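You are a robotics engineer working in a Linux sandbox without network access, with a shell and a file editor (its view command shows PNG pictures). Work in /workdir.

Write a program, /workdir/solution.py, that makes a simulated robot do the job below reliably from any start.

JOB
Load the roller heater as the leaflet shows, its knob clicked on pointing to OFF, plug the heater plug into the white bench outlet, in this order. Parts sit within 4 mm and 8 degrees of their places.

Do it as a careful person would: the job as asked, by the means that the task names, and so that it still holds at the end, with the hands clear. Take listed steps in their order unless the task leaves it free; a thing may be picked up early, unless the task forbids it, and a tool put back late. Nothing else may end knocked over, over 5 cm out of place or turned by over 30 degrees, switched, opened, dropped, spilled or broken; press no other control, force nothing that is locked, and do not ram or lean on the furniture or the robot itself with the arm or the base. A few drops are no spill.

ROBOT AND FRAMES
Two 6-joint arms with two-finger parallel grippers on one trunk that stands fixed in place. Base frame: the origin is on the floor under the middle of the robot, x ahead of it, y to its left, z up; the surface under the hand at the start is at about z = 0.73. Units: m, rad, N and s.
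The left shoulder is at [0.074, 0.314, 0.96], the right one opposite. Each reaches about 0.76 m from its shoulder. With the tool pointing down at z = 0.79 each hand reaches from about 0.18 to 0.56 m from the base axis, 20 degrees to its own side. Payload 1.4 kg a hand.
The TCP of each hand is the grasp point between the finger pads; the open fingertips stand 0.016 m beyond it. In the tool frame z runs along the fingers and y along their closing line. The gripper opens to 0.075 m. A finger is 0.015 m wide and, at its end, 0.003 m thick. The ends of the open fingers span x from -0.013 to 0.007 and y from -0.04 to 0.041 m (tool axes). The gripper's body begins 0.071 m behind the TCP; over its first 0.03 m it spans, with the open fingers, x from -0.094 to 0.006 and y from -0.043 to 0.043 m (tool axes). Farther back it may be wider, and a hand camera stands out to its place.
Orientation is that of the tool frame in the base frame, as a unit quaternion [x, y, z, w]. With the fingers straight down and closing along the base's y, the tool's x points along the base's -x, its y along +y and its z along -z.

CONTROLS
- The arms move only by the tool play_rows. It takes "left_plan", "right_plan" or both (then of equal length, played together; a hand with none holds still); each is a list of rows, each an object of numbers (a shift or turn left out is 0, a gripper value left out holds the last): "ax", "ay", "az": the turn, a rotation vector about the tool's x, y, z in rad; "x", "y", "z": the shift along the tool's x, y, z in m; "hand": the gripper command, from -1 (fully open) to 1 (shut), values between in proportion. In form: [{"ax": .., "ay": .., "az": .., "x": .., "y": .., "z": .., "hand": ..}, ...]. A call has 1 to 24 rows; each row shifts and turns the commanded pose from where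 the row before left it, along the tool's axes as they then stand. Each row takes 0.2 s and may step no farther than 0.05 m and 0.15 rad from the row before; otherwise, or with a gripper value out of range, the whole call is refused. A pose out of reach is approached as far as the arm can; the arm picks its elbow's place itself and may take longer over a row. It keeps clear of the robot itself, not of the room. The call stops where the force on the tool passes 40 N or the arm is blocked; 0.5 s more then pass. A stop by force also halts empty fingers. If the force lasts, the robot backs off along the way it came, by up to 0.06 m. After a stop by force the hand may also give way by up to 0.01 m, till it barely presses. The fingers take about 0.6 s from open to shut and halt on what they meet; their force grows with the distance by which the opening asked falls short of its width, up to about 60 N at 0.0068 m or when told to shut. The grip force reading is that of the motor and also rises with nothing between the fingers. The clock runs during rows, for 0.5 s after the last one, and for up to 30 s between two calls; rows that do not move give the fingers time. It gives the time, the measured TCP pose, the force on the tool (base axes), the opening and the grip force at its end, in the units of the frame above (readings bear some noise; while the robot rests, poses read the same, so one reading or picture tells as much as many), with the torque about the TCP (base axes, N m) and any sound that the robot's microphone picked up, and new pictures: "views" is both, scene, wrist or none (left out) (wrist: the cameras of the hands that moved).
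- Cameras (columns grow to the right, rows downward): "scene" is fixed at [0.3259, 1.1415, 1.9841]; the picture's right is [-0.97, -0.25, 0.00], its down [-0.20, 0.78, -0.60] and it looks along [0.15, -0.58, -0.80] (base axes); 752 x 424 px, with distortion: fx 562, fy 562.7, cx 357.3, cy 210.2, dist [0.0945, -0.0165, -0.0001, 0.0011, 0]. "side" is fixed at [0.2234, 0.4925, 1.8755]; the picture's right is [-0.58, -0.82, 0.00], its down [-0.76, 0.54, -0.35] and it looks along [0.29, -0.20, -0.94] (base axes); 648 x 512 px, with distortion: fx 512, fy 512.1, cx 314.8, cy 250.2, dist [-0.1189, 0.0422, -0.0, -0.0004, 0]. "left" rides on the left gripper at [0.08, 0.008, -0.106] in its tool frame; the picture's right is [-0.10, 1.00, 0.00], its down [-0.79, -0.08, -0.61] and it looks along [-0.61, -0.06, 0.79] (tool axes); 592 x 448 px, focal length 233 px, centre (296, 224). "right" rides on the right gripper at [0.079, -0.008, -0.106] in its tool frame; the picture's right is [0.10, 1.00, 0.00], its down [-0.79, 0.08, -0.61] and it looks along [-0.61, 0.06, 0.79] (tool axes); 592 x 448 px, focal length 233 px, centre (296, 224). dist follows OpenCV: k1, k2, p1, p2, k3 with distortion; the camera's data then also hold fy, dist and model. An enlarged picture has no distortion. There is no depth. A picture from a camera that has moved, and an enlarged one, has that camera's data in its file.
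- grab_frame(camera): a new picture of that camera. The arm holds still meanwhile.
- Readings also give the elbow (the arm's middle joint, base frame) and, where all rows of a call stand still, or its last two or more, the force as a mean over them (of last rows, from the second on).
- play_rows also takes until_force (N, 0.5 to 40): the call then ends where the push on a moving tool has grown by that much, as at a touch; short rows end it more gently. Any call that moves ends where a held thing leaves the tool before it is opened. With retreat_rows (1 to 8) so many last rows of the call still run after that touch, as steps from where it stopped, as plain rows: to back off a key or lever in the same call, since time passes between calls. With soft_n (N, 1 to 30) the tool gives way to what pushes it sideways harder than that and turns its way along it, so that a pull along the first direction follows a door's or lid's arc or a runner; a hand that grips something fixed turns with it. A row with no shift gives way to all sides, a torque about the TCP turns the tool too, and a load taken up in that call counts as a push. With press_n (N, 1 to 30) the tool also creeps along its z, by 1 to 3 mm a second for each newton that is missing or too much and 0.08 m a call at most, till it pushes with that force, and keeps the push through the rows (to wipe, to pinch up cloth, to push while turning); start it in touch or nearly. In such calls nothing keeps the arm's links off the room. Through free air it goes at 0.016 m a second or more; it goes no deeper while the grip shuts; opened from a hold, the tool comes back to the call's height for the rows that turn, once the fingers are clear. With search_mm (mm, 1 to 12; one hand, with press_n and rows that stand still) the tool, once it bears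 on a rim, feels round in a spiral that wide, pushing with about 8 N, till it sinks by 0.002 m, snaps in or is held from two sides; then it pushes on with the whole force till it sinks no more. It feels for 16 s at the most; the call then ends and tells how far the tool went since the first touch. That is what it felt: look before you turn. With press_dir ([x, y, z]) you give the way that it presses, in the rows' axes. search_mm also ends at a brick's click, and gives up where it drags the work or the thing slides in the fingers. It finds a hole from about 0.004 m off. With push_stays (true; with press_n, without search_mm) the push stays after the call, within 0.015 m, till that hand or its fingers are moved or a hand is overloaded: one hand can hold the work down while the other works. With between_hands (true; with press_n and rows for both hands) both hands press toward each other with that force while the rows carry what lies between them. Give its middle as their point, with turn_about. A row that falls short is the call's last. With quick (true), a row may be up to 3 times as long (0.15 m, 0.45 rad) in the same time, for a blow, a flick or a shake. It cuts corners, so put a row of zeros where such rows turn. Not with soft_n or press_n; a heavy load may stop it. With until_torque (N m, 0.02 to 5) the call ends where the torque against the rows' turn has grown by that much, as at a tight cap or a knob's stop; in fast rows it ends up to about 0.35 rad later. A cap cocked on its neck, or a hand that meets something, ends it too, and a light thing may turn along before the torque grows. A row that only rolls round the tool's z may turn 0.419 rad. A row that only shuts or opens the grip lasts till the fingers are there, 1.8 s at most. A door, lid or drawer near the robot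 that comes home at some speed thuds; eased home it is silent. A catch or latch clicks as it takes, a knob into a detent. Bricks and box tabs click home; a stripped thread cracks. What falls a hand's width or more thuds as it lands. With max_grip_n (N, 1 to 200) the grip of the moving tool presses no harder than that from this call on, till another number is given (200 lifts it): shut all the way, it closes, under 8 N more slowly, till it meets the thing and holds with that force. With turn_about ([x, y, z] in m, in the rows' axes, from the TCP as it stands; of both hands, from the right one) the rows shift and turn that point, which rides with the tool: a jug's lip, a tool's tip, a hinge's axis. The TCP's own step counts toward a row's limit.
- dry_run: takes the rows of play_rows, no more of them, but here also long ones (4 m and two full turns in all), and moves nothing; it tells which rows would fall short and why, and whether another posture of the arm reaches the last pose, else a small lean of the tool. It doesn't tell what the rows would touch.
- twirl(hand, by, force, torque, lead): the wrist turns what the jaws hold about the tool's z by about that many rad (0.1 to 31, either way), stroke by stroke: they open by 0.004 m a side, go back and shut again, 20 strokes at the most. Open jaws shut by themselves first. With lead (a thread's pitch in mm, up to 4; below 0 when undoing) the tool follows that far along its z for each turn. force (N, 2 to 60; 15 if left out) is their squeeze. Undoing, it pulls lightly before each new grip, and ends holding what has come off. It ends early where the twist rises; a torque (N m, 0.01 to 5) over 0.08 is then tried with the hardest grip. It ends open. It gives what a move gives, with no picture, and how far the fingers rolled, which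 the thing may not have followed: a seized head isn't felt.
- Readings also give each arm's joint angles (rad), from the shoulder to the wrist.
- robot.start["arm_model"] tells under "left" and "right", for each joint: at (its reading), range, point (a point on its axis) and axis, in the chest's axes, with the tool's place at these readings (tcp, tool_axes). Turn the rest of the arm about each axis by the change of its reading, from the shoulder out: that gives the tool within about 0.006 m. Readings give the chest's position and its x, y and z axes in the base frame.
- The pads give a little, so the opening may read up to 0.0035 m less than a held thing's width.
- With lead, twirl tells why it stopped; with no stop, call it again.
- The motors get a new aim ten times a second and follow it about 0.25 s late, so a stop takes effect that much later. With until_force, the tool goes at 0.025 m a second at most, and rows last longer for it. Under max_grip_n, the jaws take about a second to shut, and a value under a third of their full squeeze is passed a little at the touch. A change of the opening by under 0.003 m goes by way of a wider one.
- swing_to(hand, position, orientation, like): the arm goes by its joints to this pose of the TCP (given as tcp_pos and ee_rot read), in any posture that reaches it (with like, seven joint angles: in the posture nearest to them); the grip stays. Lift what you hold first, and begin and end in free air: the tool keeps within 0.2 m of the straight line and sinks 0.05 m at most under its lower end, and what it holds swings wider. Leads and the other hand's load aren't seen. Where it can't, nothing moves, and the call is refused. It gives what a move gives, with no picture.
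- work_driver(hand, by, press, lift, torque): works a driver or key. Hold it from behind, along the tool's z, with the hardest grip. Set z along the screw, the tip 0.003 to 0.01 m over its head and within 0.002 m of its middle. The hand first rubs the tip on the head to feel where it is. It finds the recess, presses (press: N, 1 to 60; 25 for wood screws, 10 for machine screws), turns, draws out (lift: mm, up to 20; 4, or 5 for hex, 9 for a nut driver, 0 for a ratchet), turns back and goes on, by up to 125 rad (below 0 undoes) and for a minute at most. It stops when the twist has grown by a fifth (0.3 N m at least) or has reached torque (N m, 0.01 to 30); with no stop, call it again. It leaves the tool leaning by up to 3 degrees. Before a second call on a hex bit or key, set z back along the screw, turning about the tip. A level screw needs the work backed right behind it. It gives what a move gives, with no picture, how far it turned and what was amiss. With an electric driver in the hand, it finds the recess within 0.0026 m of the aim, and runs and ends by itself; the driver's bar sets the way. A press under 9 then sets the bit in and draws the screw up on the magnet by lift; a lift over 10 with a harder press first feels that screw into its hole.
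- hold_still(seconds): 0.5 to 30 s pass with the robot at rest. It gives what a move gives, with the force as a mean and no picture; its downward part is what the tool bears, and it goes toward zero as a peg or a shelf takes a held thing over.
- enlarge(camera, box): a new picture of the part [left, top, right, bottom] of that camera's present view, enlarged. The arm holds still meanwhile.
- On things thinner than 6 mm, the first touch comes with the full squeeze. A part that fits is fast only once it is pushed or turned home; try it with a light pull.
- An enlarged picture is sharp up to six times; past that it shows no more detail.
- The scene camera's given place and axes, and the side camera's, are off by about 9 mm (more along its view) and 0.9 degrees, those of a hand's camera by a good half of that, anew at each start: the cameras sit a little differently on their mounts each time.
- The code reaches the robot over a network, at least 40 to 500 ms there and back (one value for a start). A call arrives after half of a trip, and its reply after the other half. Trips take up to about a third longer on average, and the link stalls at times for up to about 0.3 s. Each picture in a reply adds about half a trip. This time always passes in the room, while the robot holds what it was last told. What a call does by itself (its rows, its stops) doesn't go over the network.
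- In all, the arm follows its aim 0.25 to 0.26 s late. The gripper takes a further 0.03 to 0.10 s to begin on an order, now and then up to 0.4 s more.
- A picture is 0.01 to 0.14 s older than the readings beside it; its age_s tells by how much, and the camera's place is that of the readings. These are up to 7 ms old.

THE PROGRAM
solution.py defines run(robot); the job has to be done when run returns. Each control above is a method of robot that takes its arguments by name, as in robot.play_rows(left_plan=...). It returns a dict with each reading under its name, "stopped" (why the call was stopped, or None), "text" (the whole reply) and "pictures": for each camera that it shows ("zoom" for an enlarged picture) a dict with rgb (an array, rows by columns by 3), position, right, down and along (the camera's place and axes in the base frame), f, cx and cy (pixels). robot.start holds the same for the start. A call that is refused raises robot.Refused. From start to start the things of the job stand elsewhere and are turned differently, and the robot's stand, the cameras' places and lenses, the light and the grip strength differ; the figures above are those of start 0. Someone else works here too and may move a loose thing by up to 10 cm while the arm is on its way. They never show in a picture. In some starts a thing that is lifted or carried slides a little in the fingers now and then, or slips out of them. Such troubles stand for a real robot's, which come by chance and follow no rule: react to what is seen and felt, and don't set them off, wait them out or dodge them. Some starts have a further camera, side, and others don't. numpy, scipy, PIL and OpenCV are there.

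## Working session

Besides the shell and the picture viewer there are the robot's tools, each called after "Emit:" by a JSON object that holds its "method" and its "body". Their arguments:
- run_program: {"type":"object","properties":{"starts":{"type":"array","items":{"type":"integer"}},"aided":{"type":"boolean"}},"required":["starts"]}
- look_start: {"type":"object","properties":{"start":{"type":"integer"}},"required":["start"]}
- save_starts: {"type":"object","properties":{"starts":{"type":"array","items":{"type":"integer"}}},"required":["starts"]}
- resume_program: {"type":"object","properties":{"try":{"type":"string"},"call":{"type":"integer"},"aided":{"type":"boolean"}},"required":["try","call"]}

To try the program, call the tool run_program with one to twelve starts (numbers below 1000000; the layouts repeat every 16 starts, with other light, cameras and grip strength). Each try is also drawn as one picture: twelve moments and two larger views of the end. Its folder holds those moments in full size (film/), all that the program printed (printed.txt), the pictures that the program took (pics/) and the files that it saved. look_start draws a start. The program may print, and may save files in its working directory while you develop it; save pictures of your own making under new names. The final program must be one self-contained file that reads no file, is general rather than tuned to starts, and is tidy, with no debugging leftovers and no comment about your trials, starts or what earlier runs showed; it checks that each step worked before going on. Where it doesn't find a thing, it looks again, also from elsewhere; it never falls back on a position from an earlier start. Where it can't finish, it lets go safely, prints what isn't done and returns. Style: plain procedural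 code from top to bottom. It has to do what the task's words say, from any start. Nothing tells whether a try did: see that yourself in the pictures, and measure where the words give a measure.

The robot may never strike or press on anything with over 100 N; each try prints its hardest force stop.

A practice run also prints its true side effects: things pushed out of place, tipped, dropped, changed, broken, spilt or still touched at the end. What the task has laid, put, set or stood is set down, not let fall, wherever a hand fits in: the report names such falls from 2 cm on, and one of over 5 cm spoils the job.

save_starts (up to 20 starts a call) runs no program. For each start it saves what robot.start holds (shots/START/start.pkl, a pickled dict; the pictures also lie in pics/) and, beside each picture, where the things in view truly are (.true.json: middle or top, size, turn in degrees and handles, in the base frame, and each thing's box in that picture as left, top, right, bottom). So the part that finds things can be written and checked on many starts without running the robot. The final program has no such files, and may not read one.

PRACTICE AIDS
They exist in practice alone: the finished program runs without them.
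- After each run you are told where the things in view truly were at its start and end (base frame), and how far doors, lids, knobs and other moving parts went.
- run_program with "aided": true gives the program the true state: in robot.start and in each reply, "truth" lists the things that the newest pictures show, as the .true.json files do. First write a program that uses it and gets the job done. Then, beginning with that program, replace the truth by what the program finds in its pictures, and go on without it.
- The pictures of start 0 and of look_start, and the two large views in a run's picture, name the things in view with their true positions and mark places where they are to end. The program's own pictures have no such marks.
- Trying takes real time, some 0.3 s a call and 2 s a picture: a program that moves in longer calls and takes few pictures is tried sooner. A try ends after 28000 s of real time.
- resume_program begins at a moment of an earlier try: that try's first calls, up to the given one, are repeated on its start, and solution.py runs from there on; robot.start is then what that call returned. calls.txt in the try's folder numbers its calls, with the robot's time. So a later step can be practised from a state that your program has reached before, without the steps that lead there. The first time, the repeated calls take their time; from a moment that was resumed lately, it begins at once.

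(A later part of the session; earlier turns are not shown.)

```bash
cd /workdir && cat src/30_vision* 
```

```text
# ---------------------------------------------------------------- pictures

def project(view, points):
    """Pixel positions of points; those behind the camera land far outside the picture."""
    local = (np.asarray(points) - view["pose"][:3, 3]) @ view["pose"][:3, :3]
    pixels = local[..., :2] / np.maximum(local[..., 2:], 1e-3) * view["f"] + view["centre"]
    return np.where(local[..., 2:] > 1e-3, np.clip(pixels, -5000, 5000), -5000)


def ray(view, pixel):
    return unit(view["pose"][:3, :3] @ np.r_[(np.asarray(pixel) - view["centre"]) / view["f"], 1])


def sample(image, pixels, outside=None):
    flat = np.asarray(pixels, np.float32).reshape(-1, 2)
    grid = np.concatenate([flat, np.zeros((-len(flat) % 1024, 2), np.float32)]).reshape(-1, 1024, 2)
    border = cv2.BORDER_REPLICATE if outside is None else cv2.BORDER_CONSTANT
    values = cv2.remap(image, grid, None, cv2.INTER_LINEAR, borderMode=border, borderValue=(outside or 0,) * 3)
    return values.reshape((-1,) + image.shape[2:])[:len(flat)].reshape(np.shape(pixels)[:-1] + image.shape[2:])


def in_sight(view, points):
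    """Which points lie in the picture and not behind the hand."""
    return sample(view["mask"], project(view, points), outside=255) == 0


def mask_off(view, points):
    """Mark the picture as hidden behind the convex body with these corners."""
    cv2.fillConvexPoly(view["mask"], cv2.convexHull(project(view, points).astype(np.int32)), 255)


def mask_hand(view, tool, gap):
    for sign in (-1, 1):
        for part in (FINGER[:2], FINGER[1:]):
            mask_off(view, carried(tool, [(x, sign * (gap / 2 + y), z + 0.0015) for z, back, thick in part
                                          for x in (back, 0.0075) for y in (-0.0015, thick + 0.0015)]))
    wide = max(gap / 2 + 0.03, 0.048)
    mask_off(view, carried(tool, np.transpose(combinations((-0.094, 0.008), (-wide, wide), (-0.055, -0.1)))))


def view_from(hand, picture, read, gap):
    """A hand camera's picture with the camera's true pose, and the hand masked off."""
    tool = true_pose(hand, read)
    view = {"hand": hand, "read": read, "tool": tool, "f": picture["f"],
            "centre": np.array([picture["cx"], picture["cy"]]) - 0.5,
            "pose": tool @ camera_mount(hand, ARMS[hand]["errors"]),
            "image": cv2.GaussianBlur(picture["rgb"].astype(np.float32), (0, 0), 0.7),
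            "mask": np.pad(np.zeros(np.array(picture["rgb"].shape[:2]) - 6, np.uint8), 3, constant_values=255)}
    mask_hand(view, tool, gap)
    return view


def camera_mount(hand, errors):
    return ARMS[hand]["mount"] @ pose_at(errors[12:15], errors[15:18])


def given_pose(picture):
    axes = Rotation.from_matrix(np.transpose([picture["right"], picture["down"], picture["along"]]))
    return pose_at(picture["position"], axes.as_rotvec())


def look(robot, hand, around=None, radius=0.06):
    """A new picture of the hand's camera with the arm at rest, enlarged on a place if one is given."""
    arm = ARMS[hand]
    take_readings(robot.hold_still(seconds=0.6))
    whole, box = np.array(arm["picture size"]), None
    if around is not None:
        local = carried(inverse(tool_of(hand) @ camera_mount(hand, arm["errors"])), around)
        depth = max(local[2], 0.03)
        zoom = min(whole[1] / (2 * arm["f"] * radius / depth), 6)
        size = np.round(whole / zoom)
        corner = np.round(np.clip(local[:2] / depth * arm["f"] + (whole - size) / 2, 0, whole - size))
        box = [int(v) for v in (*corner, *(corner + size))] if zoom > 1.15 else None
    for _ in range(3):
        reply = robot.enlarge(camera=hand, box=box) if box else robot.grab_frame(camera=hand)
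        picture = reply["pictures"]["zoom" if box else hand]
        crept = np.linalg.norm(picture["position"] - (arm["raw"] @ arm["mount"])[:3, 3])
        if crept < 0.003:
            break
        note("crept", crept)  #DBG
        take_readings(robot.hold_still(seconds=0.5))
    return view_from(hand, picture, arm["read"], arm["gap"])


def recalibrated(view):
    """An earlier picture with the camera's pose by the present calibration."""
    tool = true_pose(view["hand"], view["read"])
    return dict(view, tool=tool, pose=tool @ camera_mount(view["hand"], ARMS[view["hand"]]["errors"]))


def level_grid(low, high, z, cell):
    """Points of a level plane, in rows along x and columns along y."""
    xs, ys = np.arange(low[0], high[0], cell), np.arange(low[1], high[1], cell)
    return np.stack(np.broadcast_arrays(xs[:, None], ys[None, :], z), -1)


def laid_flat(view, grid):
    """The picture's colours at the points of a grid, and where the grid is in sight."""
    pixels = project(view, grid)
    return sample(view["image"], pixels), sample(view["mask"], pixels, outside=255) == 0


def disc(radius, cell, hole=-1.0):
    """A filter that averages over a disc or a ring."""
    span = np.arange(-int(radius / cell) - 1, int(radius / cell) + 2) * cell
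    distance = np.hypot(span[:, None], span[None, :])
    weights = np.clip((radius - distance) / cell + 0.5, 0, 1) * np.clip((distance - hole) / cell + 0.5, 0, 1)
    return (weights / weights.sum()).astype(np.float32)


def averaged(image, kernel):
    return cv2.filter2D(image.astype(np.float32), -1, kernel, borderType=cv2.BORDER_CONSTANT)


def peaks(score, least, apart):
    """Cells of the highest scores, at least so many cells apart, best first."""
    score = np.array(score, np.float32)
    found = []
    while score.max() > least and len(found) < 30:
        cell = np.unravel_index(score.argmax(), score.shape)
        found.append(cell)
        cv2.circle(score, (int(cell[1]), int(cell[0])), int(apart), -1e9, -1)
    return found


# ---------------------------------------------------------------- fitting a model's edges to pictures
# A model is a function of the eye's place that gives the edges seen from there, one row for each sample:
# point, direction along the edge, outward direction, and +1 if it is brighter outside, -1 if darker, else 0.

def edges(points, along, outward, contrast=0):
    points = np.atleast_2d(points)
    return np.hstack([points, np.broadcast_to(along, points.shape), np.broadcast_to(outward, points.shape),
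                      np.full((len(points), 1), contrast)])


def line(start, end, outward, count, contrast=0):
    start, end = np.array(start, float), np.array(end, float)
    points = start + (end - start) * ((np.arange(count) + 0.5) / count)[:, None]
    return edges(points, unit(end - start), np.array(outward, float), contrast)


def ring(centre, radius, count, contrast=0):
    angles = (np.arange(count) + 0.5) * 2 * np.pi / count
    outward = np.stack([np.cos(angles), np.sin(angles), 0 * angles], 1)
    return edges(centre + radius * outward, outward[:, [1, 0, 2]] * [-1, 1, 0], outward, contrast)


def rectangle(x0, x1, y0, y1, z, corner, counts, contrast=0):
    return np.vstack([line([x, y0 + corner, z], [x, y1 - corner, z], [sign, 0, 0], counts[0], contrast)
                      for x, sign in ((x0, -1), (x1, 1))] +
                     [line([x0 + corner, y, z], [x1 - corner, y, z], [0, sign, 0], counts[1], contrast)
                      for y, sign in ((y0, -1), (y1, 1))])


def flanks(x, y, radius, z0, z1, eye, count, contrast=0):
    """The two outlines of an upright cylinder."""
    toward = np.arctan2(eye[1] - y, eye[0] - x)
    spread = np.arccos(min(radius / max(np.hypot(eye[0] - x, eye[1] - y), 1e-6), 1))
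    sides = [np.array([np.cos(angle), np.sin(angle), 0]) for angle in (toward - spread, toward + spread)]
    return np.vstack([line(radius * side + [x, y, z0], radius * side + [x, y, z1], side, count, contrast)
                      for side in sides])


def box_outline(centre, half, rounding, eye, count, contrast=0):
    """The outline of a box with rounded edges."""
    inner, rows = np.array(half) - rounding, [np.zeros((0, 10))]
    for along, a, b in ((0, 1, 2), (1, 2, 0), (2, 0, 1)):
        for signs in ((-1, -1), (-1, 1), (1, -1), (1, 1)):
            middle = np.array(centre, float)
            middle[[a, b]] += inner[[a, b]] * signs
            sight = eye - middle
            spread = np.arccos(min(rounding / max(np.hypot(sight[a], sight[b]), 1e-6), 1))
            for angle in np.arctan2(sight[b], sight[a]) + np.array([-spread, spread]):
                if np.cos(angle) * signs[0] > 0 and np.sin(angle) * signs[1] > 0:
                    outward, end = np.cos(angle) * AXES[a] + np.sin(angle) * AXES[b], inner[along] * AXES[along]
                    start = middle + rounding * outward
                    rows.append(line(start - end, start + end, outward, count[along], contrast))
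    return np.vstack(rows)


def facing(rows, eye):
    return ((eye - rows[:, :3]) * rows[:, 6:9]).sum(1) > 0


def behind_box(rows, eye, centre, half):
    sight = np.linspace(0.0005, 0.15, 100)[:, None, None] * unit(eye - rows[:, :3]) + rows[:, :3]
    return (np.abs(sight - centre) < half).all(2).any(0)


def behind_posts(points, eye, posts):
    """Which points are hidden by upright cylinders (x, y, radius, foot, top) that they are no part of."""
    if len(posts) == 0:
        return np.zeros(len(points), bool)
    x, y, radius, foot, top = np.asarray(posts, float).T
    dx, dy, dz = (eye - points).T[:, :, None]
    px, py, pz = points[:, 0, None] - x, points[:, 1, None] - y, points[:, 2, None]
    a, b, squared = dx * dx + dy * dy + 1e-12, px * dx + py * dy, px * px + py * py
    root = np.sqrt(np.maximum(b * b - a * (squared - (radius + 0.0005) ** 2), 0))
    dz = np.where(np.abs(dz) < 1e-6, 1e-6, dz)
    at_foot, at_top = (foot - pz) / dz, (top + 0.0005 - pz) / dz
    enters = np.maximum(np.maximum((-b - root) / a, np.minimum(at_foot, at_top)), 0)
    leaves = np.minimum(np.minimum((-b + root) / a, np.maximum(at_foot, at_top)), 1)
    own = (squared < (radius + 0.0015) ** 2) & (pz > foot - 0.001) & (pz < top + 0.001)
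    own &= (squared > (radius - 0.0015) ** 2) | (pz > top - 0.001)
    return ((leaves > enters) & ~own).any(1)


def edges_in(view, model, pose, posts=()):
    """A model's visible edges: their rows, pixels and outward normals in the picture."""
    eye = view["pose"][:3, 3]
    rows = model(carried(inverse(pose), eye))
    points = carried(pose, rows[:, :3])
    seen = in_sight(view, points) & ~behind_posts(points, eye, posts)
    rows, points = rows[seen], points[seen]
    pixels = project(view, points)
    along, outward = (project(view, points + 1e-4 * rows[:, k:k + 3] @ pose[:3, :3].T) - pixels for k in (3, 6))
    normals = unit(along[:, ::-1] * [-1, 1])
    return rows, pixels, normals * np.where((outward * normals).sum(1) < 0, -1, 1)[:, None]


def nearest_edges(view, pixels, normals, contrast, reach):
    """Along each normal: how many pixels away the best edge within reach lies, and its strength."""
    steps = np.arange(-int(2 * reach) - 3, int(2 * reach) + 4) / 2
    across = pixels[:, None] + normals[:, None] * steps[None, :, None]
    along = normals[:, None, ::-1] * [-1, 1]
    colours = sum(sample(view["image"], across + k * along) for k in (-1.2, 0, 1.2)) / 3
    slope, steps = (colours[:, 3:] - colours[:, :-3]) / 1.5, (steps[3:] + steps[:-3]) / 2
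    strength = np.where(contrast[:, None] * slope.sum(2) < 0, 0, np.linalg.norm(slope, axis=2) / 3 ** 0.5)
    peak = (strength[:, 1:-1] >= strength[:, 2:]) & (strength[:, 1:-1] > strength[:, :-2])
    nearness = np.exp(-0.5 * (steps[1:-1] / (0.7 * reach)) ** 2)
    best = (np.sqrt(np.minimum(strength[:, 1:-1], 40)) * peak * nearness).argmax(1) + 1
    row = np.arange(len(pixels))
    before, top, after = (strength[row, best + k] for k in (-1, 0, 1))
    fraction = np.clip(0.5 * (before - after) / np.minimum(before - 2 * top + after, -1e-6), -1, 1)
    return steps[best] + fraction / 2, top * peak[row, best - 1]


def fit_edges(views, model, pose, spread, reaches=(8, 5, 3, 2, 1.5), posts=(), axes=AXES, faint=2.0):
    """Move a model, by about spread at most along and about the axes, till its edges lie on those in the pictures.

    Gives the pose, the share of the visible edges that were met, and the information matrix of the pose.
    """
    weight = np.kron(np.eye(2), axes) / np.asarray(spread, float)
    start, prior = pose, weight @ weight.T
    for reach in reaches:
        matches = []
        for view in views:
            rows, pixels, normals = edges_in(view, model, pose, posts)
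            if len(rows) >= 6:
                away, strength = nearest_edges(view, pixels, normals, rows[:, 9], reach)
                matches.append((view, rows[:, :3], pixels + normals * away[:, None], normals,
                                np.clip((strength - faint) / (3 * faint), 0, 1)))
        if not matches:
            return start, 0.0, prior
        trust = np.concatenate([match[4] for match in matches])
        for sharpness in (2.5, 3.0, 3.5, 4.0):
            slopes, misses = [], []
            for view, local, targets, normals, _ in matches:
                points = carried(pose, local)
                pixels = project(view, points)
                camera = view["pose"][:3, :3]
                depth = (points - view["pose"][:3, 3]) @ camera[:, 2]
                slope = np.c_[normals * view["f"], -((pixels - view["centre"]) * normals).sum(1)] @ camera.T
                slope /= depth[:, None]
                slopes.append(np.hstack([slope, np.cross(points - pose[:3, 3], slope)]))
                misses.append(((targets - pixels) * normals).sum(1))
            slopes, misses = np.vstack(slopes), np.concatenate(misses)
            scale = max(0.5, reach / sharpness)
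            weights = trust / (1 + (misses / scale) ** 2) ** 2 / (2 * scale) ** 2
            information = slopes.T @ (slopes * weights[:, None]) + prior
            pose = nudged(pose, np.linalg.solve(information,
                                                slopes.T @ (weights * misses) - prior @ change_to(pose, start)))
    return pose, float(((np.abs(misses) < 0.8) & (trust > 0)).mean()), information


def fit_or_seek(view, model, pose, spread, search, posts, axes=AXES, enough=0.75):
    """Fit a model that should be off by search at most; if that goes badly, seek it three times as far off."""
    widest = max(search * view["f"] / np.linalg.norm(pose[:3, 3] - view["pose"][:3, 3]), 3)
    reaches = np.geomspace(widest, 1.5, 2 + int(np.log(widest / 1.5) / 0.45))
    fitted, share, _ = fit_edges([view], model, pose, spread, reaches, posts, axes)
    if share < enough:
        shift = (swung_onto_edges(view, model, pose, 2 * int(1.5 * widest), posts=posts) - pose)[:3, 3]
        second, second_share, _ = fit_edges([view], model, shifted(pose, shift), spread, reaches, posts, axes)
        if second_share > share:
            return second, second_share
    return fitted, share


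def swung_onto_edges(view, model, pose, span, rolls=(0.0,), posts=()):
    """Coarse search: swing the model about the camera, by up to span pixels, onto the picture's edges."""
    soft = cv2.GaussianBlur(view["image"], (0, 0), 1.4)
    gradient = np.dstack([cv2.Sobel(soft, cv2.CV_32F, 1, 0), cv2.Sobel(soft, cv2.CV_32F, 0, 1)]) / 24
    gradient = np.pad(gradient, ((span, span), (span, span), (0, 0)))
    steps = np.arange(0, 2 * span + 1, 2)
    eye = pose_at(view["pose"][:3, 3])
    best, best_score = pose, -1
    for roll in rolls:
        rolled = eye @ pose_at(turn=roll * unit(pose[:3, 3] - eye[:3, 3])) @ inverse(eye) @ pose
        rows, pixels, normals = edges_in(view, model, rolled, posts)
        if len(rows) < 6:
            continue
        score = np.zeros((len(steps), len(steps)))
        for (column, row), (nx, ny), contrast in zip(np.round(pixels).astype(int), normals, rows[:, 9]):
            patch = gradient[row:row + 2 * span + 1:2, column:column + 2 * span + 1:2]
            across, along = patch[..., :3] * nx + patch[..., 3:] * ny, patch[..., 3:] * nx - patch[..., :3] * ny
            strength = np.maximum((np.abs(across) - np.abs(along)).sum(2), 0)
            score += strength / (strength + 6) * (contrast * across.sum(2) >= 0) / len(rows)
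        if score.max() > best_score:
            row, column = np.unravel_index(score.argmax(), score.shape)
            middle = pixels.mean(0)
            swing = np.cross(ray(view, middle), ray(view, middle + steps[[column, row]] - span))
            best, best_score = eye @ pose_at(turn=swing) @ inverse(eye) @ rolled, score.max()
    return best
```

```bash
cd /workdir && cat src/35_move* src/40_calib*
```

```text
# ---------------------------------------------------------------- moving

OPEN_GAP = 0.075
SWING_PLAY = 0.0018    # backlash of the first joint, which no weight takes up
UNEXPLORED = [(0.6, 0.3, 0, 0.5, 0.9, 0, BENCH_Z + 0.105)]    # an obstacle as high as anything on the bench
ANY_ROLLER = [(0.6, 0.3, 0, 0.5, 0.9, 0, BENCH_Z + 0.055)]    # a roller may have been moved to anywhere


def take_readings(reply):
    heard = reply["text"].partition("heard:")[2].partition("\n")[0]
    if "snap" in heard or "pop" in heard:
        WORLD["clicked"] = heard.rfind("snap") > heard.rfind("pop")
    for hand, arm in ARMS.items():
        arm["raw"] = pose_at(reply[hand + "_tcp_pos"], Rotation.from_quat(reply[hand + "_ee_rot"]).as_rotvec())
        joints = joints_for(hand, arm["raw"])
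        arm["swing"] = np.clip(arm.get("swing", joints[0]), joints[0] - SWING_PLAY, joints[0] + SWING_PLAY)
        arm["read"] = chain(hand, np.r_[arm["swing"], joints[1:]])[0]
        arm["joints"] = reply[hand + "_joint angles"]
        arm["gap"] = reply[hand + "_finger_gap"]
        arm["force"] = np.array(reply[hand + "_wrist_force"])
        slipped = f"({hand} hand): the held thing left the tool" in (reply.get("stopped") or "")
        if arm["load"] is not None and (slipped or arm["gap"] < arm["load"]["width"] - 0.008):
            note("lost", hand, arm["load"]["kind"], arm["gap"], tool_of(hand)[:3, 3])  #DBG
            note_fall(hand)


def begin(start):
    WORLD.clear()
    WORLD.update(heater=pose_at((1, 0, BENCH_Z)), things=[], unexplored=UNEXPLORED, lost=None, clicked=False)
    for hand in SHOULDER:
        ARMS[hand] = {"errors": USUAL_ERRORS, "fingertips": [], "sightings": [], "lag": np.zeros(6), "load": None,
                      "unsure": False, "bench colour": np.array([90.0, 130.0, 120.0])}
    take_readings(start)
    for hand, arm in ARMS.items():
        picture = start["pictures"][hand]
        arm["mount"] = inverse(arm["raw"]) @ given_pose(picture)
        arm["picture size"], arm["f"] = picture["rgb"].shape[1::-1], picture["f"]
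        arm["command"] = arm["read"]


def play(robot, hand, commands, gap=None, leash=0.025, **options):
    """Take the commanded pose through these poses, one a row, as long as the arm follows. Gives the last reply."""
    arm = ARMS[hand]
    for first in range(0, len(commands), 24):
        rows = []
        for command in commands[first:first + 24]:
            step = inverse(arm["command"]) @ command
            values = np.r_[step[:3, 3], Rotation.from_matrix(step[:3, :3]).as_rotvec()]
            rows.append(dict(zip(("x", "y", "z", "ax", "ay", "az"), values.tolist())))
            arm["command"] = command
        if gap is not None:
            rows[0]["hand"] = float(np.clip(1 - 2 * gap / OPEN_GAP, -1, 1))
        reply = robot.play_rows(**{hand + "_plan": rows}, **options)
        take_readings(reply)
        if reply["stopped"] or "out of reach" in reply["text"]:
            arm.update(command=arm["read"], lag=np.zeros(6), unsure=True)
            note("resync", hand, reply["stopped"], arm["force"])  #DBG
            break
        if np.linalg.norm((arm["read"] - arm["command"])[:3, 3]) > leash + 0.012 * weight_in(hand):
            arm["unsure"] = True
            note("astray", hand, change_to(arm["read"], arm["command"]) * 1e3, arm["force"])  #DBG
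            break
    return reply


def follow(robot, hand, stretches, speed=0.2, gap=None, **options):
    """Follow stretches of true tool poses, easing into and out of each. Gives the last reply."""
    arm = ARMS[hand]
    commands = [arm["command"]]
    for stretch in stretches:
        aims = [nudged(pose, arm["lag"]) for pose in command_for(hand, stretch)]
        poses = np.array([commands[-1]] + aims)
        changes = change_to(poses[1:], poses[:-1])
        lengths = np.max([np.linalg.norm(changes[:, :3], axis=1), np.linalg.norm(changes[:, 3:], axis=1) / 3.2,
                          np.abs(np.diff(joints_for(hand, poses), axis=0)).max(1) / 5], 0)
        marks = np.r_[0, np.cumsum(lengths + 1e-9)]
        count = int(np.ceil(1.45 * marks[-1] / (0.2 * speed)))
        time = np.arange(1, count + 1) / count
        for mark in marks[-1] * (0.25 * time + 0.75 * np.sin(time * np.pi / 2) ** 2) * (1 - 1e-9):
            k = min(np.searchsorted(marks, mark), len(changes)) - 1
            commands.append(nudged(poses[k], changes[k] * (mark - marks[k]) / (marks[k + 1] - marks[k])))
    return play(robot, hand, commands[1:] + commands[-1:], gap, **options)


def move(robot, hand, goal, speed=0.12, gap=None, **options):
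    """Go straight to a true pose. Tells whether nothing stopped the move."""
    return not follow(robot, hand, [goal[None]], speed, gap, **options)["stopped"]


def settle(robot, hand, goal, tolerance=0.0008, tries=3, back=UP, too_high=0.003):
    """Come down to rest at a pose in spite of the joints' friction, by coming in anew with a corrected aim."""
    if not move(robot, hand, goal, 0.08):
        return False
    for attempt in range(tries + 1):
        miss = change_to(goal, tool_of(hand))
        note("settle", hand, attempt, miss * 1e3)  #DBG
        there = np.linalg.norm(miss[:2]) < tolerance and -too_high < miss[2] < max(tolerance, 0.003)
        if there or attempt == tries or np.linalg.norm(miss[:3]) > 0.016:
            break
        ARMS[hand]["lag"] = ARMS[hand]["lag"] + miss * [0.9, 0.9, 0.7, 0.7, 0.7, 0.7]
        if follow(robot, hand, [shifted(goal, 0.011 * back)[None], goal[None]], 0.06)["stopped"]:
            return False
    return np.linalg.norm(miss[:3]) < 0.006


def set_gap(robot, hand, gap):
    play(robot, hand, [ARMS[hand]["command"]], gap)


def grip(robot, hand, force):
    """Shut the fingers and give the width that they hold."""
    play(robot, hand, [ARMS[hand]["command"]] * 2, 0.0, max_grip_n=force)
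    return ARMS[hand]["gap"]


# ---------------------------------------------------------------- keeping clear of things
# An obstacle is an upright block with round corners: x, y, yaw, half length, half width, corner radius, top.

def hand_points(hand, gap):
    """Points on the surface of the hand and its camera, in the tool's frame."""
    heights, backs, thicknesses = np.array(FINGER[::-1]).T
    points = []
    for z in (0.016, 0.009, 0.001, -0.009, -0.02, -0.032, -0.045, -0.058):
        back, thick = np.interp(z, heights, backs), np.interp(z, heights, thicknesses)
        points += [(x, sign * (gap / 2 + y), z) for x in np.linspace(back, 0.006, 2 + int((0.006 - back) / 0.014))
                   for y in (0, thick) for sign in (-1, 1)]
    for z, wide in ((-0.068, max(gap / 2 + 0.028, 0.044)), (-0.09, 0.044)):
        points += [(x, y, z) for x in (-0.094, 0.007) for y in np.linspace(-wide, wide, 9)]
        points += [(x, y, z) for x in np.linspace(-0.08, -0.008, 5) for y in (-wide, wide)]
    points += [(0.03 * np.cos(a) - TOOL_SIDE, 0.03 * np.sin(a), z) for a in np.arange(8) * np.pi / 4
               for z in (-0.12, -0.16, -0.2)]
    mount = ARMS[hand]["mount"]
    camera = carried(mount, np.transpose(combinations((-0.011, 0, 0.011), (-0.011, 0.011), (-0.022, 0))))
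    rod = np.linspace((-0.01, 0, -0.125), camera.mean(0), 9)
    return np.vstack([points, camera, rod + (0, 0, 0.005)])


def distances(points, obstacles):
    """For each point, how far it is from the nearest obstacle or the bench; below zero inside one."""
    points = np.asarray(points, np.float32)
    result = points[..., 2] - BENCH_Z
    low, high = points.reshape(-1, 3).min(0), points.reshape(-1, 3).max(0)
    for x, y, yaw, length, width, radius, top in np.asarray(obstacles).tolist():
        size = length + width + radius + 0.03
        if top < low[2] - 0.03 or not (low[0] - size < x < high[0] + size and low[1] - size < y < high[1] + size):
            continue
        near = points[..., 2] < top + 0.03
        dx, dy, dz = (points[near] - np.float32([x, y, top])).T
        a = np.abs(dx * np.cos(yaw) + dy * np.sin(yaw)) - length
        b = np.abs(dy * np.cos(yaw) - dx * np.sin(yaw)) - width
        side = np.hypot(np.maximum(a, 0), np.maximum(b, 0)) + np.minimum(np.maximum(a, b), 0) - radius
        away = np.hypot(np.maximum(side, 0), np.maximum(dz, 0)) + np.minimum(np.maximum(side, dz), 0)
        result[near] = np.minimum(result[near], away)
    return np.minimum(result, 0.03)


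def clearance(poses, points, obstacles):
    return distances(carried(poses, points), obstacles).min(-1)


def block(pose, length, width, radius, top, centre=(0, 0)):
    return (*carried(pose, (*centre, 0))[:2], yaw_of(pose), length, width, radius, top)


def heater_blocks():
    heater = WORLD["heater"]
    body = block(heater, BODY_X - 0.015, (BODY_Y[1] - BODY_Y[0]) / 2 - 0.015, 0.015, heater[2, 3] + BODY_Z,
                 (0, sum(BODY_Y) / 2))
    return [body, block(heater, PLATE_X, PLATE_Y, 0, heater[2, 3] + PLATE_Z)] + [
        block(heater, 0, 0, ROWS[kind]["peg"], heater[2, 3] + PEG_TOP, (x, y)) for kind, x, y in PEGS]


def obstacles(but=None):
    """The heater, the leaflet behind it and all things that are not in a hand, but this one."""
    found = heater_blocks() + [block(WORLD["heater"], *LEAFLET)] + WORLD["unexplored"]
    for thing in WORLD["things"]:
        if thing is not but and thing["state"] != "held":
            found += blocks_of(thing)
    return found


def raised(hand, pose, level):
    """The pose lifted to a level, and drawn in toward the shoulder as far as that takes."""
    inward = unit((SHOULDER[hand] - pose[:3, 3]) * [1, 1, 0])
    if level <= pose[2, 3]:
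        return pose
    trials = np.array([shifted(pose, (level - pose[2, 3]) * UP + draw * inward) for draw in np.arange(0, 0.1, 0.004)])
    return trials[(joint_room(hand, trials) > min(joint_room(hand, pose), 0) - 1e-6).argmax()]


def way_between(hand, start, goal, gap):
    """Stretches up, over and down that keep the hand and its load clear of everything, or None."""
    load = ARMS[hand]["load"]
    points = np.vstack([hand_points(hand, gap)] + ([] if load is None else [carried(load["offset"], points_of(load["kind"]))]))
    blocks, least_room = obstacles() + ANY_ROLLER, min(joint_room(hand, start), 0) - 0.06
    for needed in (0.029, 0.02, 0.01)[not weight_in(hand):]:
        for level in np.arange(min(start[2, 3], goal[2, 3]), max(start[2, 3], goal[2, 3]) + 0.2, 0.015):
            top, over = raised(hand, start, level), raised(hand, goal, level)
            ends = joints_for(hand, np.array([top, over]))
            count = 3 + int(np.abs(ends[1] - ends[0]).max() / 0.04)
            arc = chain(hand, np.linspace(*ends, count))[0]
            if joint_room(hand, arc).min() > least_room and clearance(arc, points, blocks).min() >= needed:
                return [top[None]] * (top is not start) + [arc[1:]] + [goal[None]] * (over is not goal)
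    return None


def drawn_in(hand, pose):
    return shifted(pose, 0.1 * unit((SHOULDER[hand] - pose[:3, 3]) * [1, 1, 0]) + 0.03 * UP)


def way_to(hand, goal, gap):
    """A clear way from here to a goal, if need be by way of poses nearer to the robot, or None."""
    start = tool_of(hand)
    back, ahead = drawn_in(hand, start), drawn_in(hand, goal)
    for stops in ([], [ahead], [back], [back, ahead], [rest_pose(hand)], [back, rest_pose(hand), ahead]):
        legs = [way_between(hand, *ends, gap) for ends in zip([start] + stops, stops + [goal])]
        if all(legs):
            return sum(legs, [])
    return None


def travel(robot, hand, goal, gap=None, speed=0.2):
    """Go to a true pose by a clear way. Tells whether the tool got there."""
    arm = ARMS[hand]
    way = way_to(hand, goal, max(arm["gap"], gap or 0))
    if way is None:
        note("no way", hand, goal[:3, 3])  #DBG
        return False
    arm["lag"] = np.zeros(6)
    if follow(robot, hand, way, speed, gap)["stopped"] or np.linalg.norm((tool_of(hand) - goal)[:3, 3]) > 0.04:
        return False
    if arm["unsure"]:
        renew_command(robot, hand, command_for(hand, goal))
    return np.linalg.norm((tool_of(hand) - goal)[:3, 3]) < 0.02


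def renew_command(robot, hand, command):
    """In free air, set the commanded pose outright, since stops and pressing have moved it by an unknown bit."""
    arm = ARMS[hand]
    note("renew", change_to(arm["read"], command) * 1e3)  #DBG
    try:
        take_readings(robot.swing_to(hand=hand, position=command[:3, 3].tolist(), like=list(arm["joints"]),
                                     orientation=Rotation.from_matrix(command[:3, :3]).as_quat().tolist()))
    except robot.Refused:
        note("refused")  #DBG
        return
    note("renewed", change_to(arm["read"], command) * 1e3)  #DBG
    arm.update(command=command, unsure=False)


def rest_pose(hand):
    side = 1 if hand == "left" else -1
    return tool_pose((0.25, 0.52 * side, 0.98), 0.5 * side, 0.0)


def park(robot, hand):
    return np.linalg.norm((rest_pose(hand) - tool_of(hand))[:3, 3]) < 0.03 or travel(robot, hand, rest_pose(hand))


def other(hand):
    return "right" if hand == "left" else "left"


# ---------------------------------------------------------------- calibration
# An arm's errors: six joint offsets, six joint compliances, the shift and turn of its camera on the mount,
# and the height and the two tilts of the trunk, which both arms share.

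USUAL_ERRORS = np.array([0, 3, 8, 12, 0, 8] + [0, 1, 1.55, 7.5, 12.5, 0] + [0] * 6 + [-3.5, 0, -16]) / 1000
ERROR_SPREAD = np.array([28, 14, 16, 45, 32, 40] + [0.1, 0.5, 0.7, 2, 2.5, 1] + [4, 4, 7.5] + [7] * 3 + [2, 5, 5]) / 1000
HEATER_SPREAD = np.array([0.05, 0.05, 0.001, 1e-5, 1e-5, 0.1])
SIGHTING_NOISE = np.diag([0.0004] * 3 + [0.001] * 3) ** 2


def fingertips_in(view, gap):
    """Pixels of the two fingertips, seen against a bright background, or None."""
    grey = view["image"].mean(2)
    tips = carried(view["tool"], [(FINGERTIP[0], sign * (gap / 2 + FINGERTIP[1]), FINGERTIP[2]) for sign in (-1, 1)])
    span = int(0.13 * view["f"])
    found = []
    for column, row in project(view, tips).astype(int):
        patch = grey[max(row - span, 0):row + span, max(column - span, 0):column + span]
        dark, bright = np.percentile(patch, (5, 60))
        _, labels, stats, _ = cv2.connectedComponentsWithStats((patch < (dark + bright) / 2).astype(np.uint8))
        if bright < dark + 25 or not labels[-1].any():
            return None
        finger = np.bincount(labels[-1][labels[-1] > 0]).argmax()
        top = stats[finger, cv2.CC_STAT_TOP]
        if top < 3 or (labels[top:top + 4] == finger).sum() > 0.16 * view["f"]:
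            return None
        middle = np.nonzero(labels[top:top + 4] == finger)[1].mean()
        above, below = patch[top - 1:top + 1, int(round(middle))]
        fraction = np.clip((above - (dark + bright) / 2) / max(above - below, 1), 0, 1)
        found.append((middle + max(column - span, 0), top - 1 + fraction + max(row - span, 0)))
    return carried(inverse(view["tool"]), tips), (np.array(found) - view["centre"]) / view["f"]


def calibration_misses(hand, errors, heater):
    """Weighted differences between what the hand's camera has seen and what these errors would show it."""
    arm = ARMS[hand]
    mount = camera_mount(hand, errors)
    misses = [(errors - USUAL_ERRORS) / ERROR_SPREAD]
    for tips, directions in arm["fingertips"]:
        local = carried(inverse(mount), tips)
        misses.append((local[:, :2] / local[:, 2:] - directions).ravel() / 0.001)
    if arm["sightings"]:
        reads, cameras, seen, weights = (np.array(part) for part in zip(*arm["sightings"]))
        expected = cameras @ inverse(true_pose(hand, reads, errors) @ mount) @ heater
        misses.append((weights @ change_to(expected, seen)[:, :, None]).ravel())
    return np.concatenate(misses)


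def adjust_calibration(rounds=3):
    """Least squares for both arms' errors and the heater's pose, over all that has been seen so far."""
    step = 1e-4
    columns = {"left": np.r_[6:24, 42:45], "right": np.r_[24:45]}
    for done in range(rounds):
        heater = WORLD["heater"]
        normal, pull = np.diag(np.arange(45) < 6).astype(float), np.zeros(45)
        pull[2] = (BENCH_Z - heater[2, 3]) / HEATER_SPREAD[2]
        for hand, arm in ARMS.items():
            errors, sighted = arm["errors"], 6 * len(arm["sightings"])
            misses = calibration_misses(hand, errors, heater)
            slopes = np.zeros((len(misses), 45))
            for k, change in enumerate(np.diag(HEATER_SPREAD) * step):
                slopes[:, k] = (calibration_misses(hand, errors, nudged(heater, change)) - misses) / step
            for k, change in zip(columns[hand], np.diag(ERROR_SPREAD) * step):
                slopes[:, k] = (calibration_misses(hand, errors + change, heater) - misses) / step
            trust = np.ones(len(misses))
            if sighted and done:
                trust[-sighted:] = np.repeat(1 / (1 + (misses[-sighted:].reshape(-1, 6) ** 2).mean(1) / 4), 6)
            normal += slopes.T @ (slopes * trust[:, None])
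            pull -= slopes.T @ (misses * trust)
        change = np.linalg.solve(normal, pull)
        WORLD["heater"] = nudged(heater, change[:6] * HEATER_SPREAD)
        for hand, arm in ARMS.items():
            arm["errors"] = arm["errors"] + change[columns[hand]] * ERROR_SPREAD


def heater_roughly(view):
    """The heater's pose by its dark plate in a white surround, or None."""
    cell = 0.004
    grid = level_grid((0.25, -0.3), (0.95, 0.9), BENCH_Z + PLATE_Z, cell)
    colours, seen = laid_flat(view, grid)
    tint = np.log(colours + 2) - np.log(bench_colour(view) + 2)
    not_bench = tint[..., 0] - tint[..., 1] > 0.15
    white, dark = seen & not_bench & (tint[..., 1] > 0.15), seen & not_bench & (tint[..., 1] < -0.1)
    a, b = np.meshgrid(*[np.arange(-55, 56) * cell] * 2, indexing="ij")
    best, best_score = None, 0.8
    for yaw in np.arange(-45, 46, 3) * DEGREE:
        x, y = a * np.cos(yaw) + b * np.sin(yaw), b * np.cos(yaw) - a * np.sin(yaw)
        plate = (np.abs(x) < PLATE_X) & (np.abs(y) < PLATE_Y)
        rim = (np.abs(x) < BODY_X) & (y > BODY_Y[0]) & (y < BODY_Y[1]) & ~plate
        score = averaged(dark - 0.5 * white, plate / plate.sum()) + averaged(white - 1.0 * dark, rim / rim.sum())
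        if score.max() > best_score:
            place = grid[np.unravel_index(score.argmax(), score.shape)]
            best, best_score = pose_at(place - PLATE_Z * UP, yaw * UP), score.max()
    return best


def heater_guesses(view):
    """Where the heater should seem to stand, and where it would if one of the arm's joints were far off."""
    errors = ARMS[view["hand"]]["errors"]
    changes = [0 * errors] + [size * np.diag(ERROR_SPREAD)[joint] for joint in (3, 4, 0) for size in (2, -2)]
    return [view["tool"] @ inverse(true_pose(view["hand"], view["read"], errors + change)) @ WORLD["heater"]
            for change in changes]


def sight_heater(view, coarse=False):
    """Fit the heater in a picture and keep the result for the calibration. Tells whether it was found."""
    spread = [0.02] * 3 + [0.06] * 3 if coarse else [0.004] * 3 + [0.015] * 3
    reaches = (10, 8, 5, 3, 2, 1.5) if coarse else (5, 3, 2, 1.5)
    for pose in heater_guesses(view)[:None if coarse else 1]:
        if coarse:
            pose = swung_onto_edges(view, heater_edges, pose, 2 * int(0.07 * view["f"]), np.arange(-8, 9, 4) * DEGREE)
        pose, share, information = fit_edges([view], heater_edges, pose, spread, reaches)
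        note("sight", view["hand"], coarse, share, change_to(pose, WORLD["heater"]) * 1e3)  #DBG
        if share >= 0.6:
            weight = np.linalg.cholesky(inverse(inverse(information) + SIGHTING_NOISE)).T
            ARMS[view["hand"]]["sightings"].append((view["read"], view["pose"], pose, weight))
            return True
    return False


def bench_colour(view):
    """The colour of the green bench in this camera, kept from the last picture that showed enough of it."""
    colours, seen = laid_flat(view, level_grid((0.3, -0.3), (0.8, 0.8), BENCH_Z, 0.008))
    green = colours[seen & (colours[..., 1] > 1.12 * colours[..., 0]) & (colours[..., 1] > 0.8 * colours[..., 2])]
    if len(green) > 150:
        ARMS[view["hand"]]["bench colour"] = np.median(green, 0)
    return ARMS[view["hand"]]["bench colour"]
```

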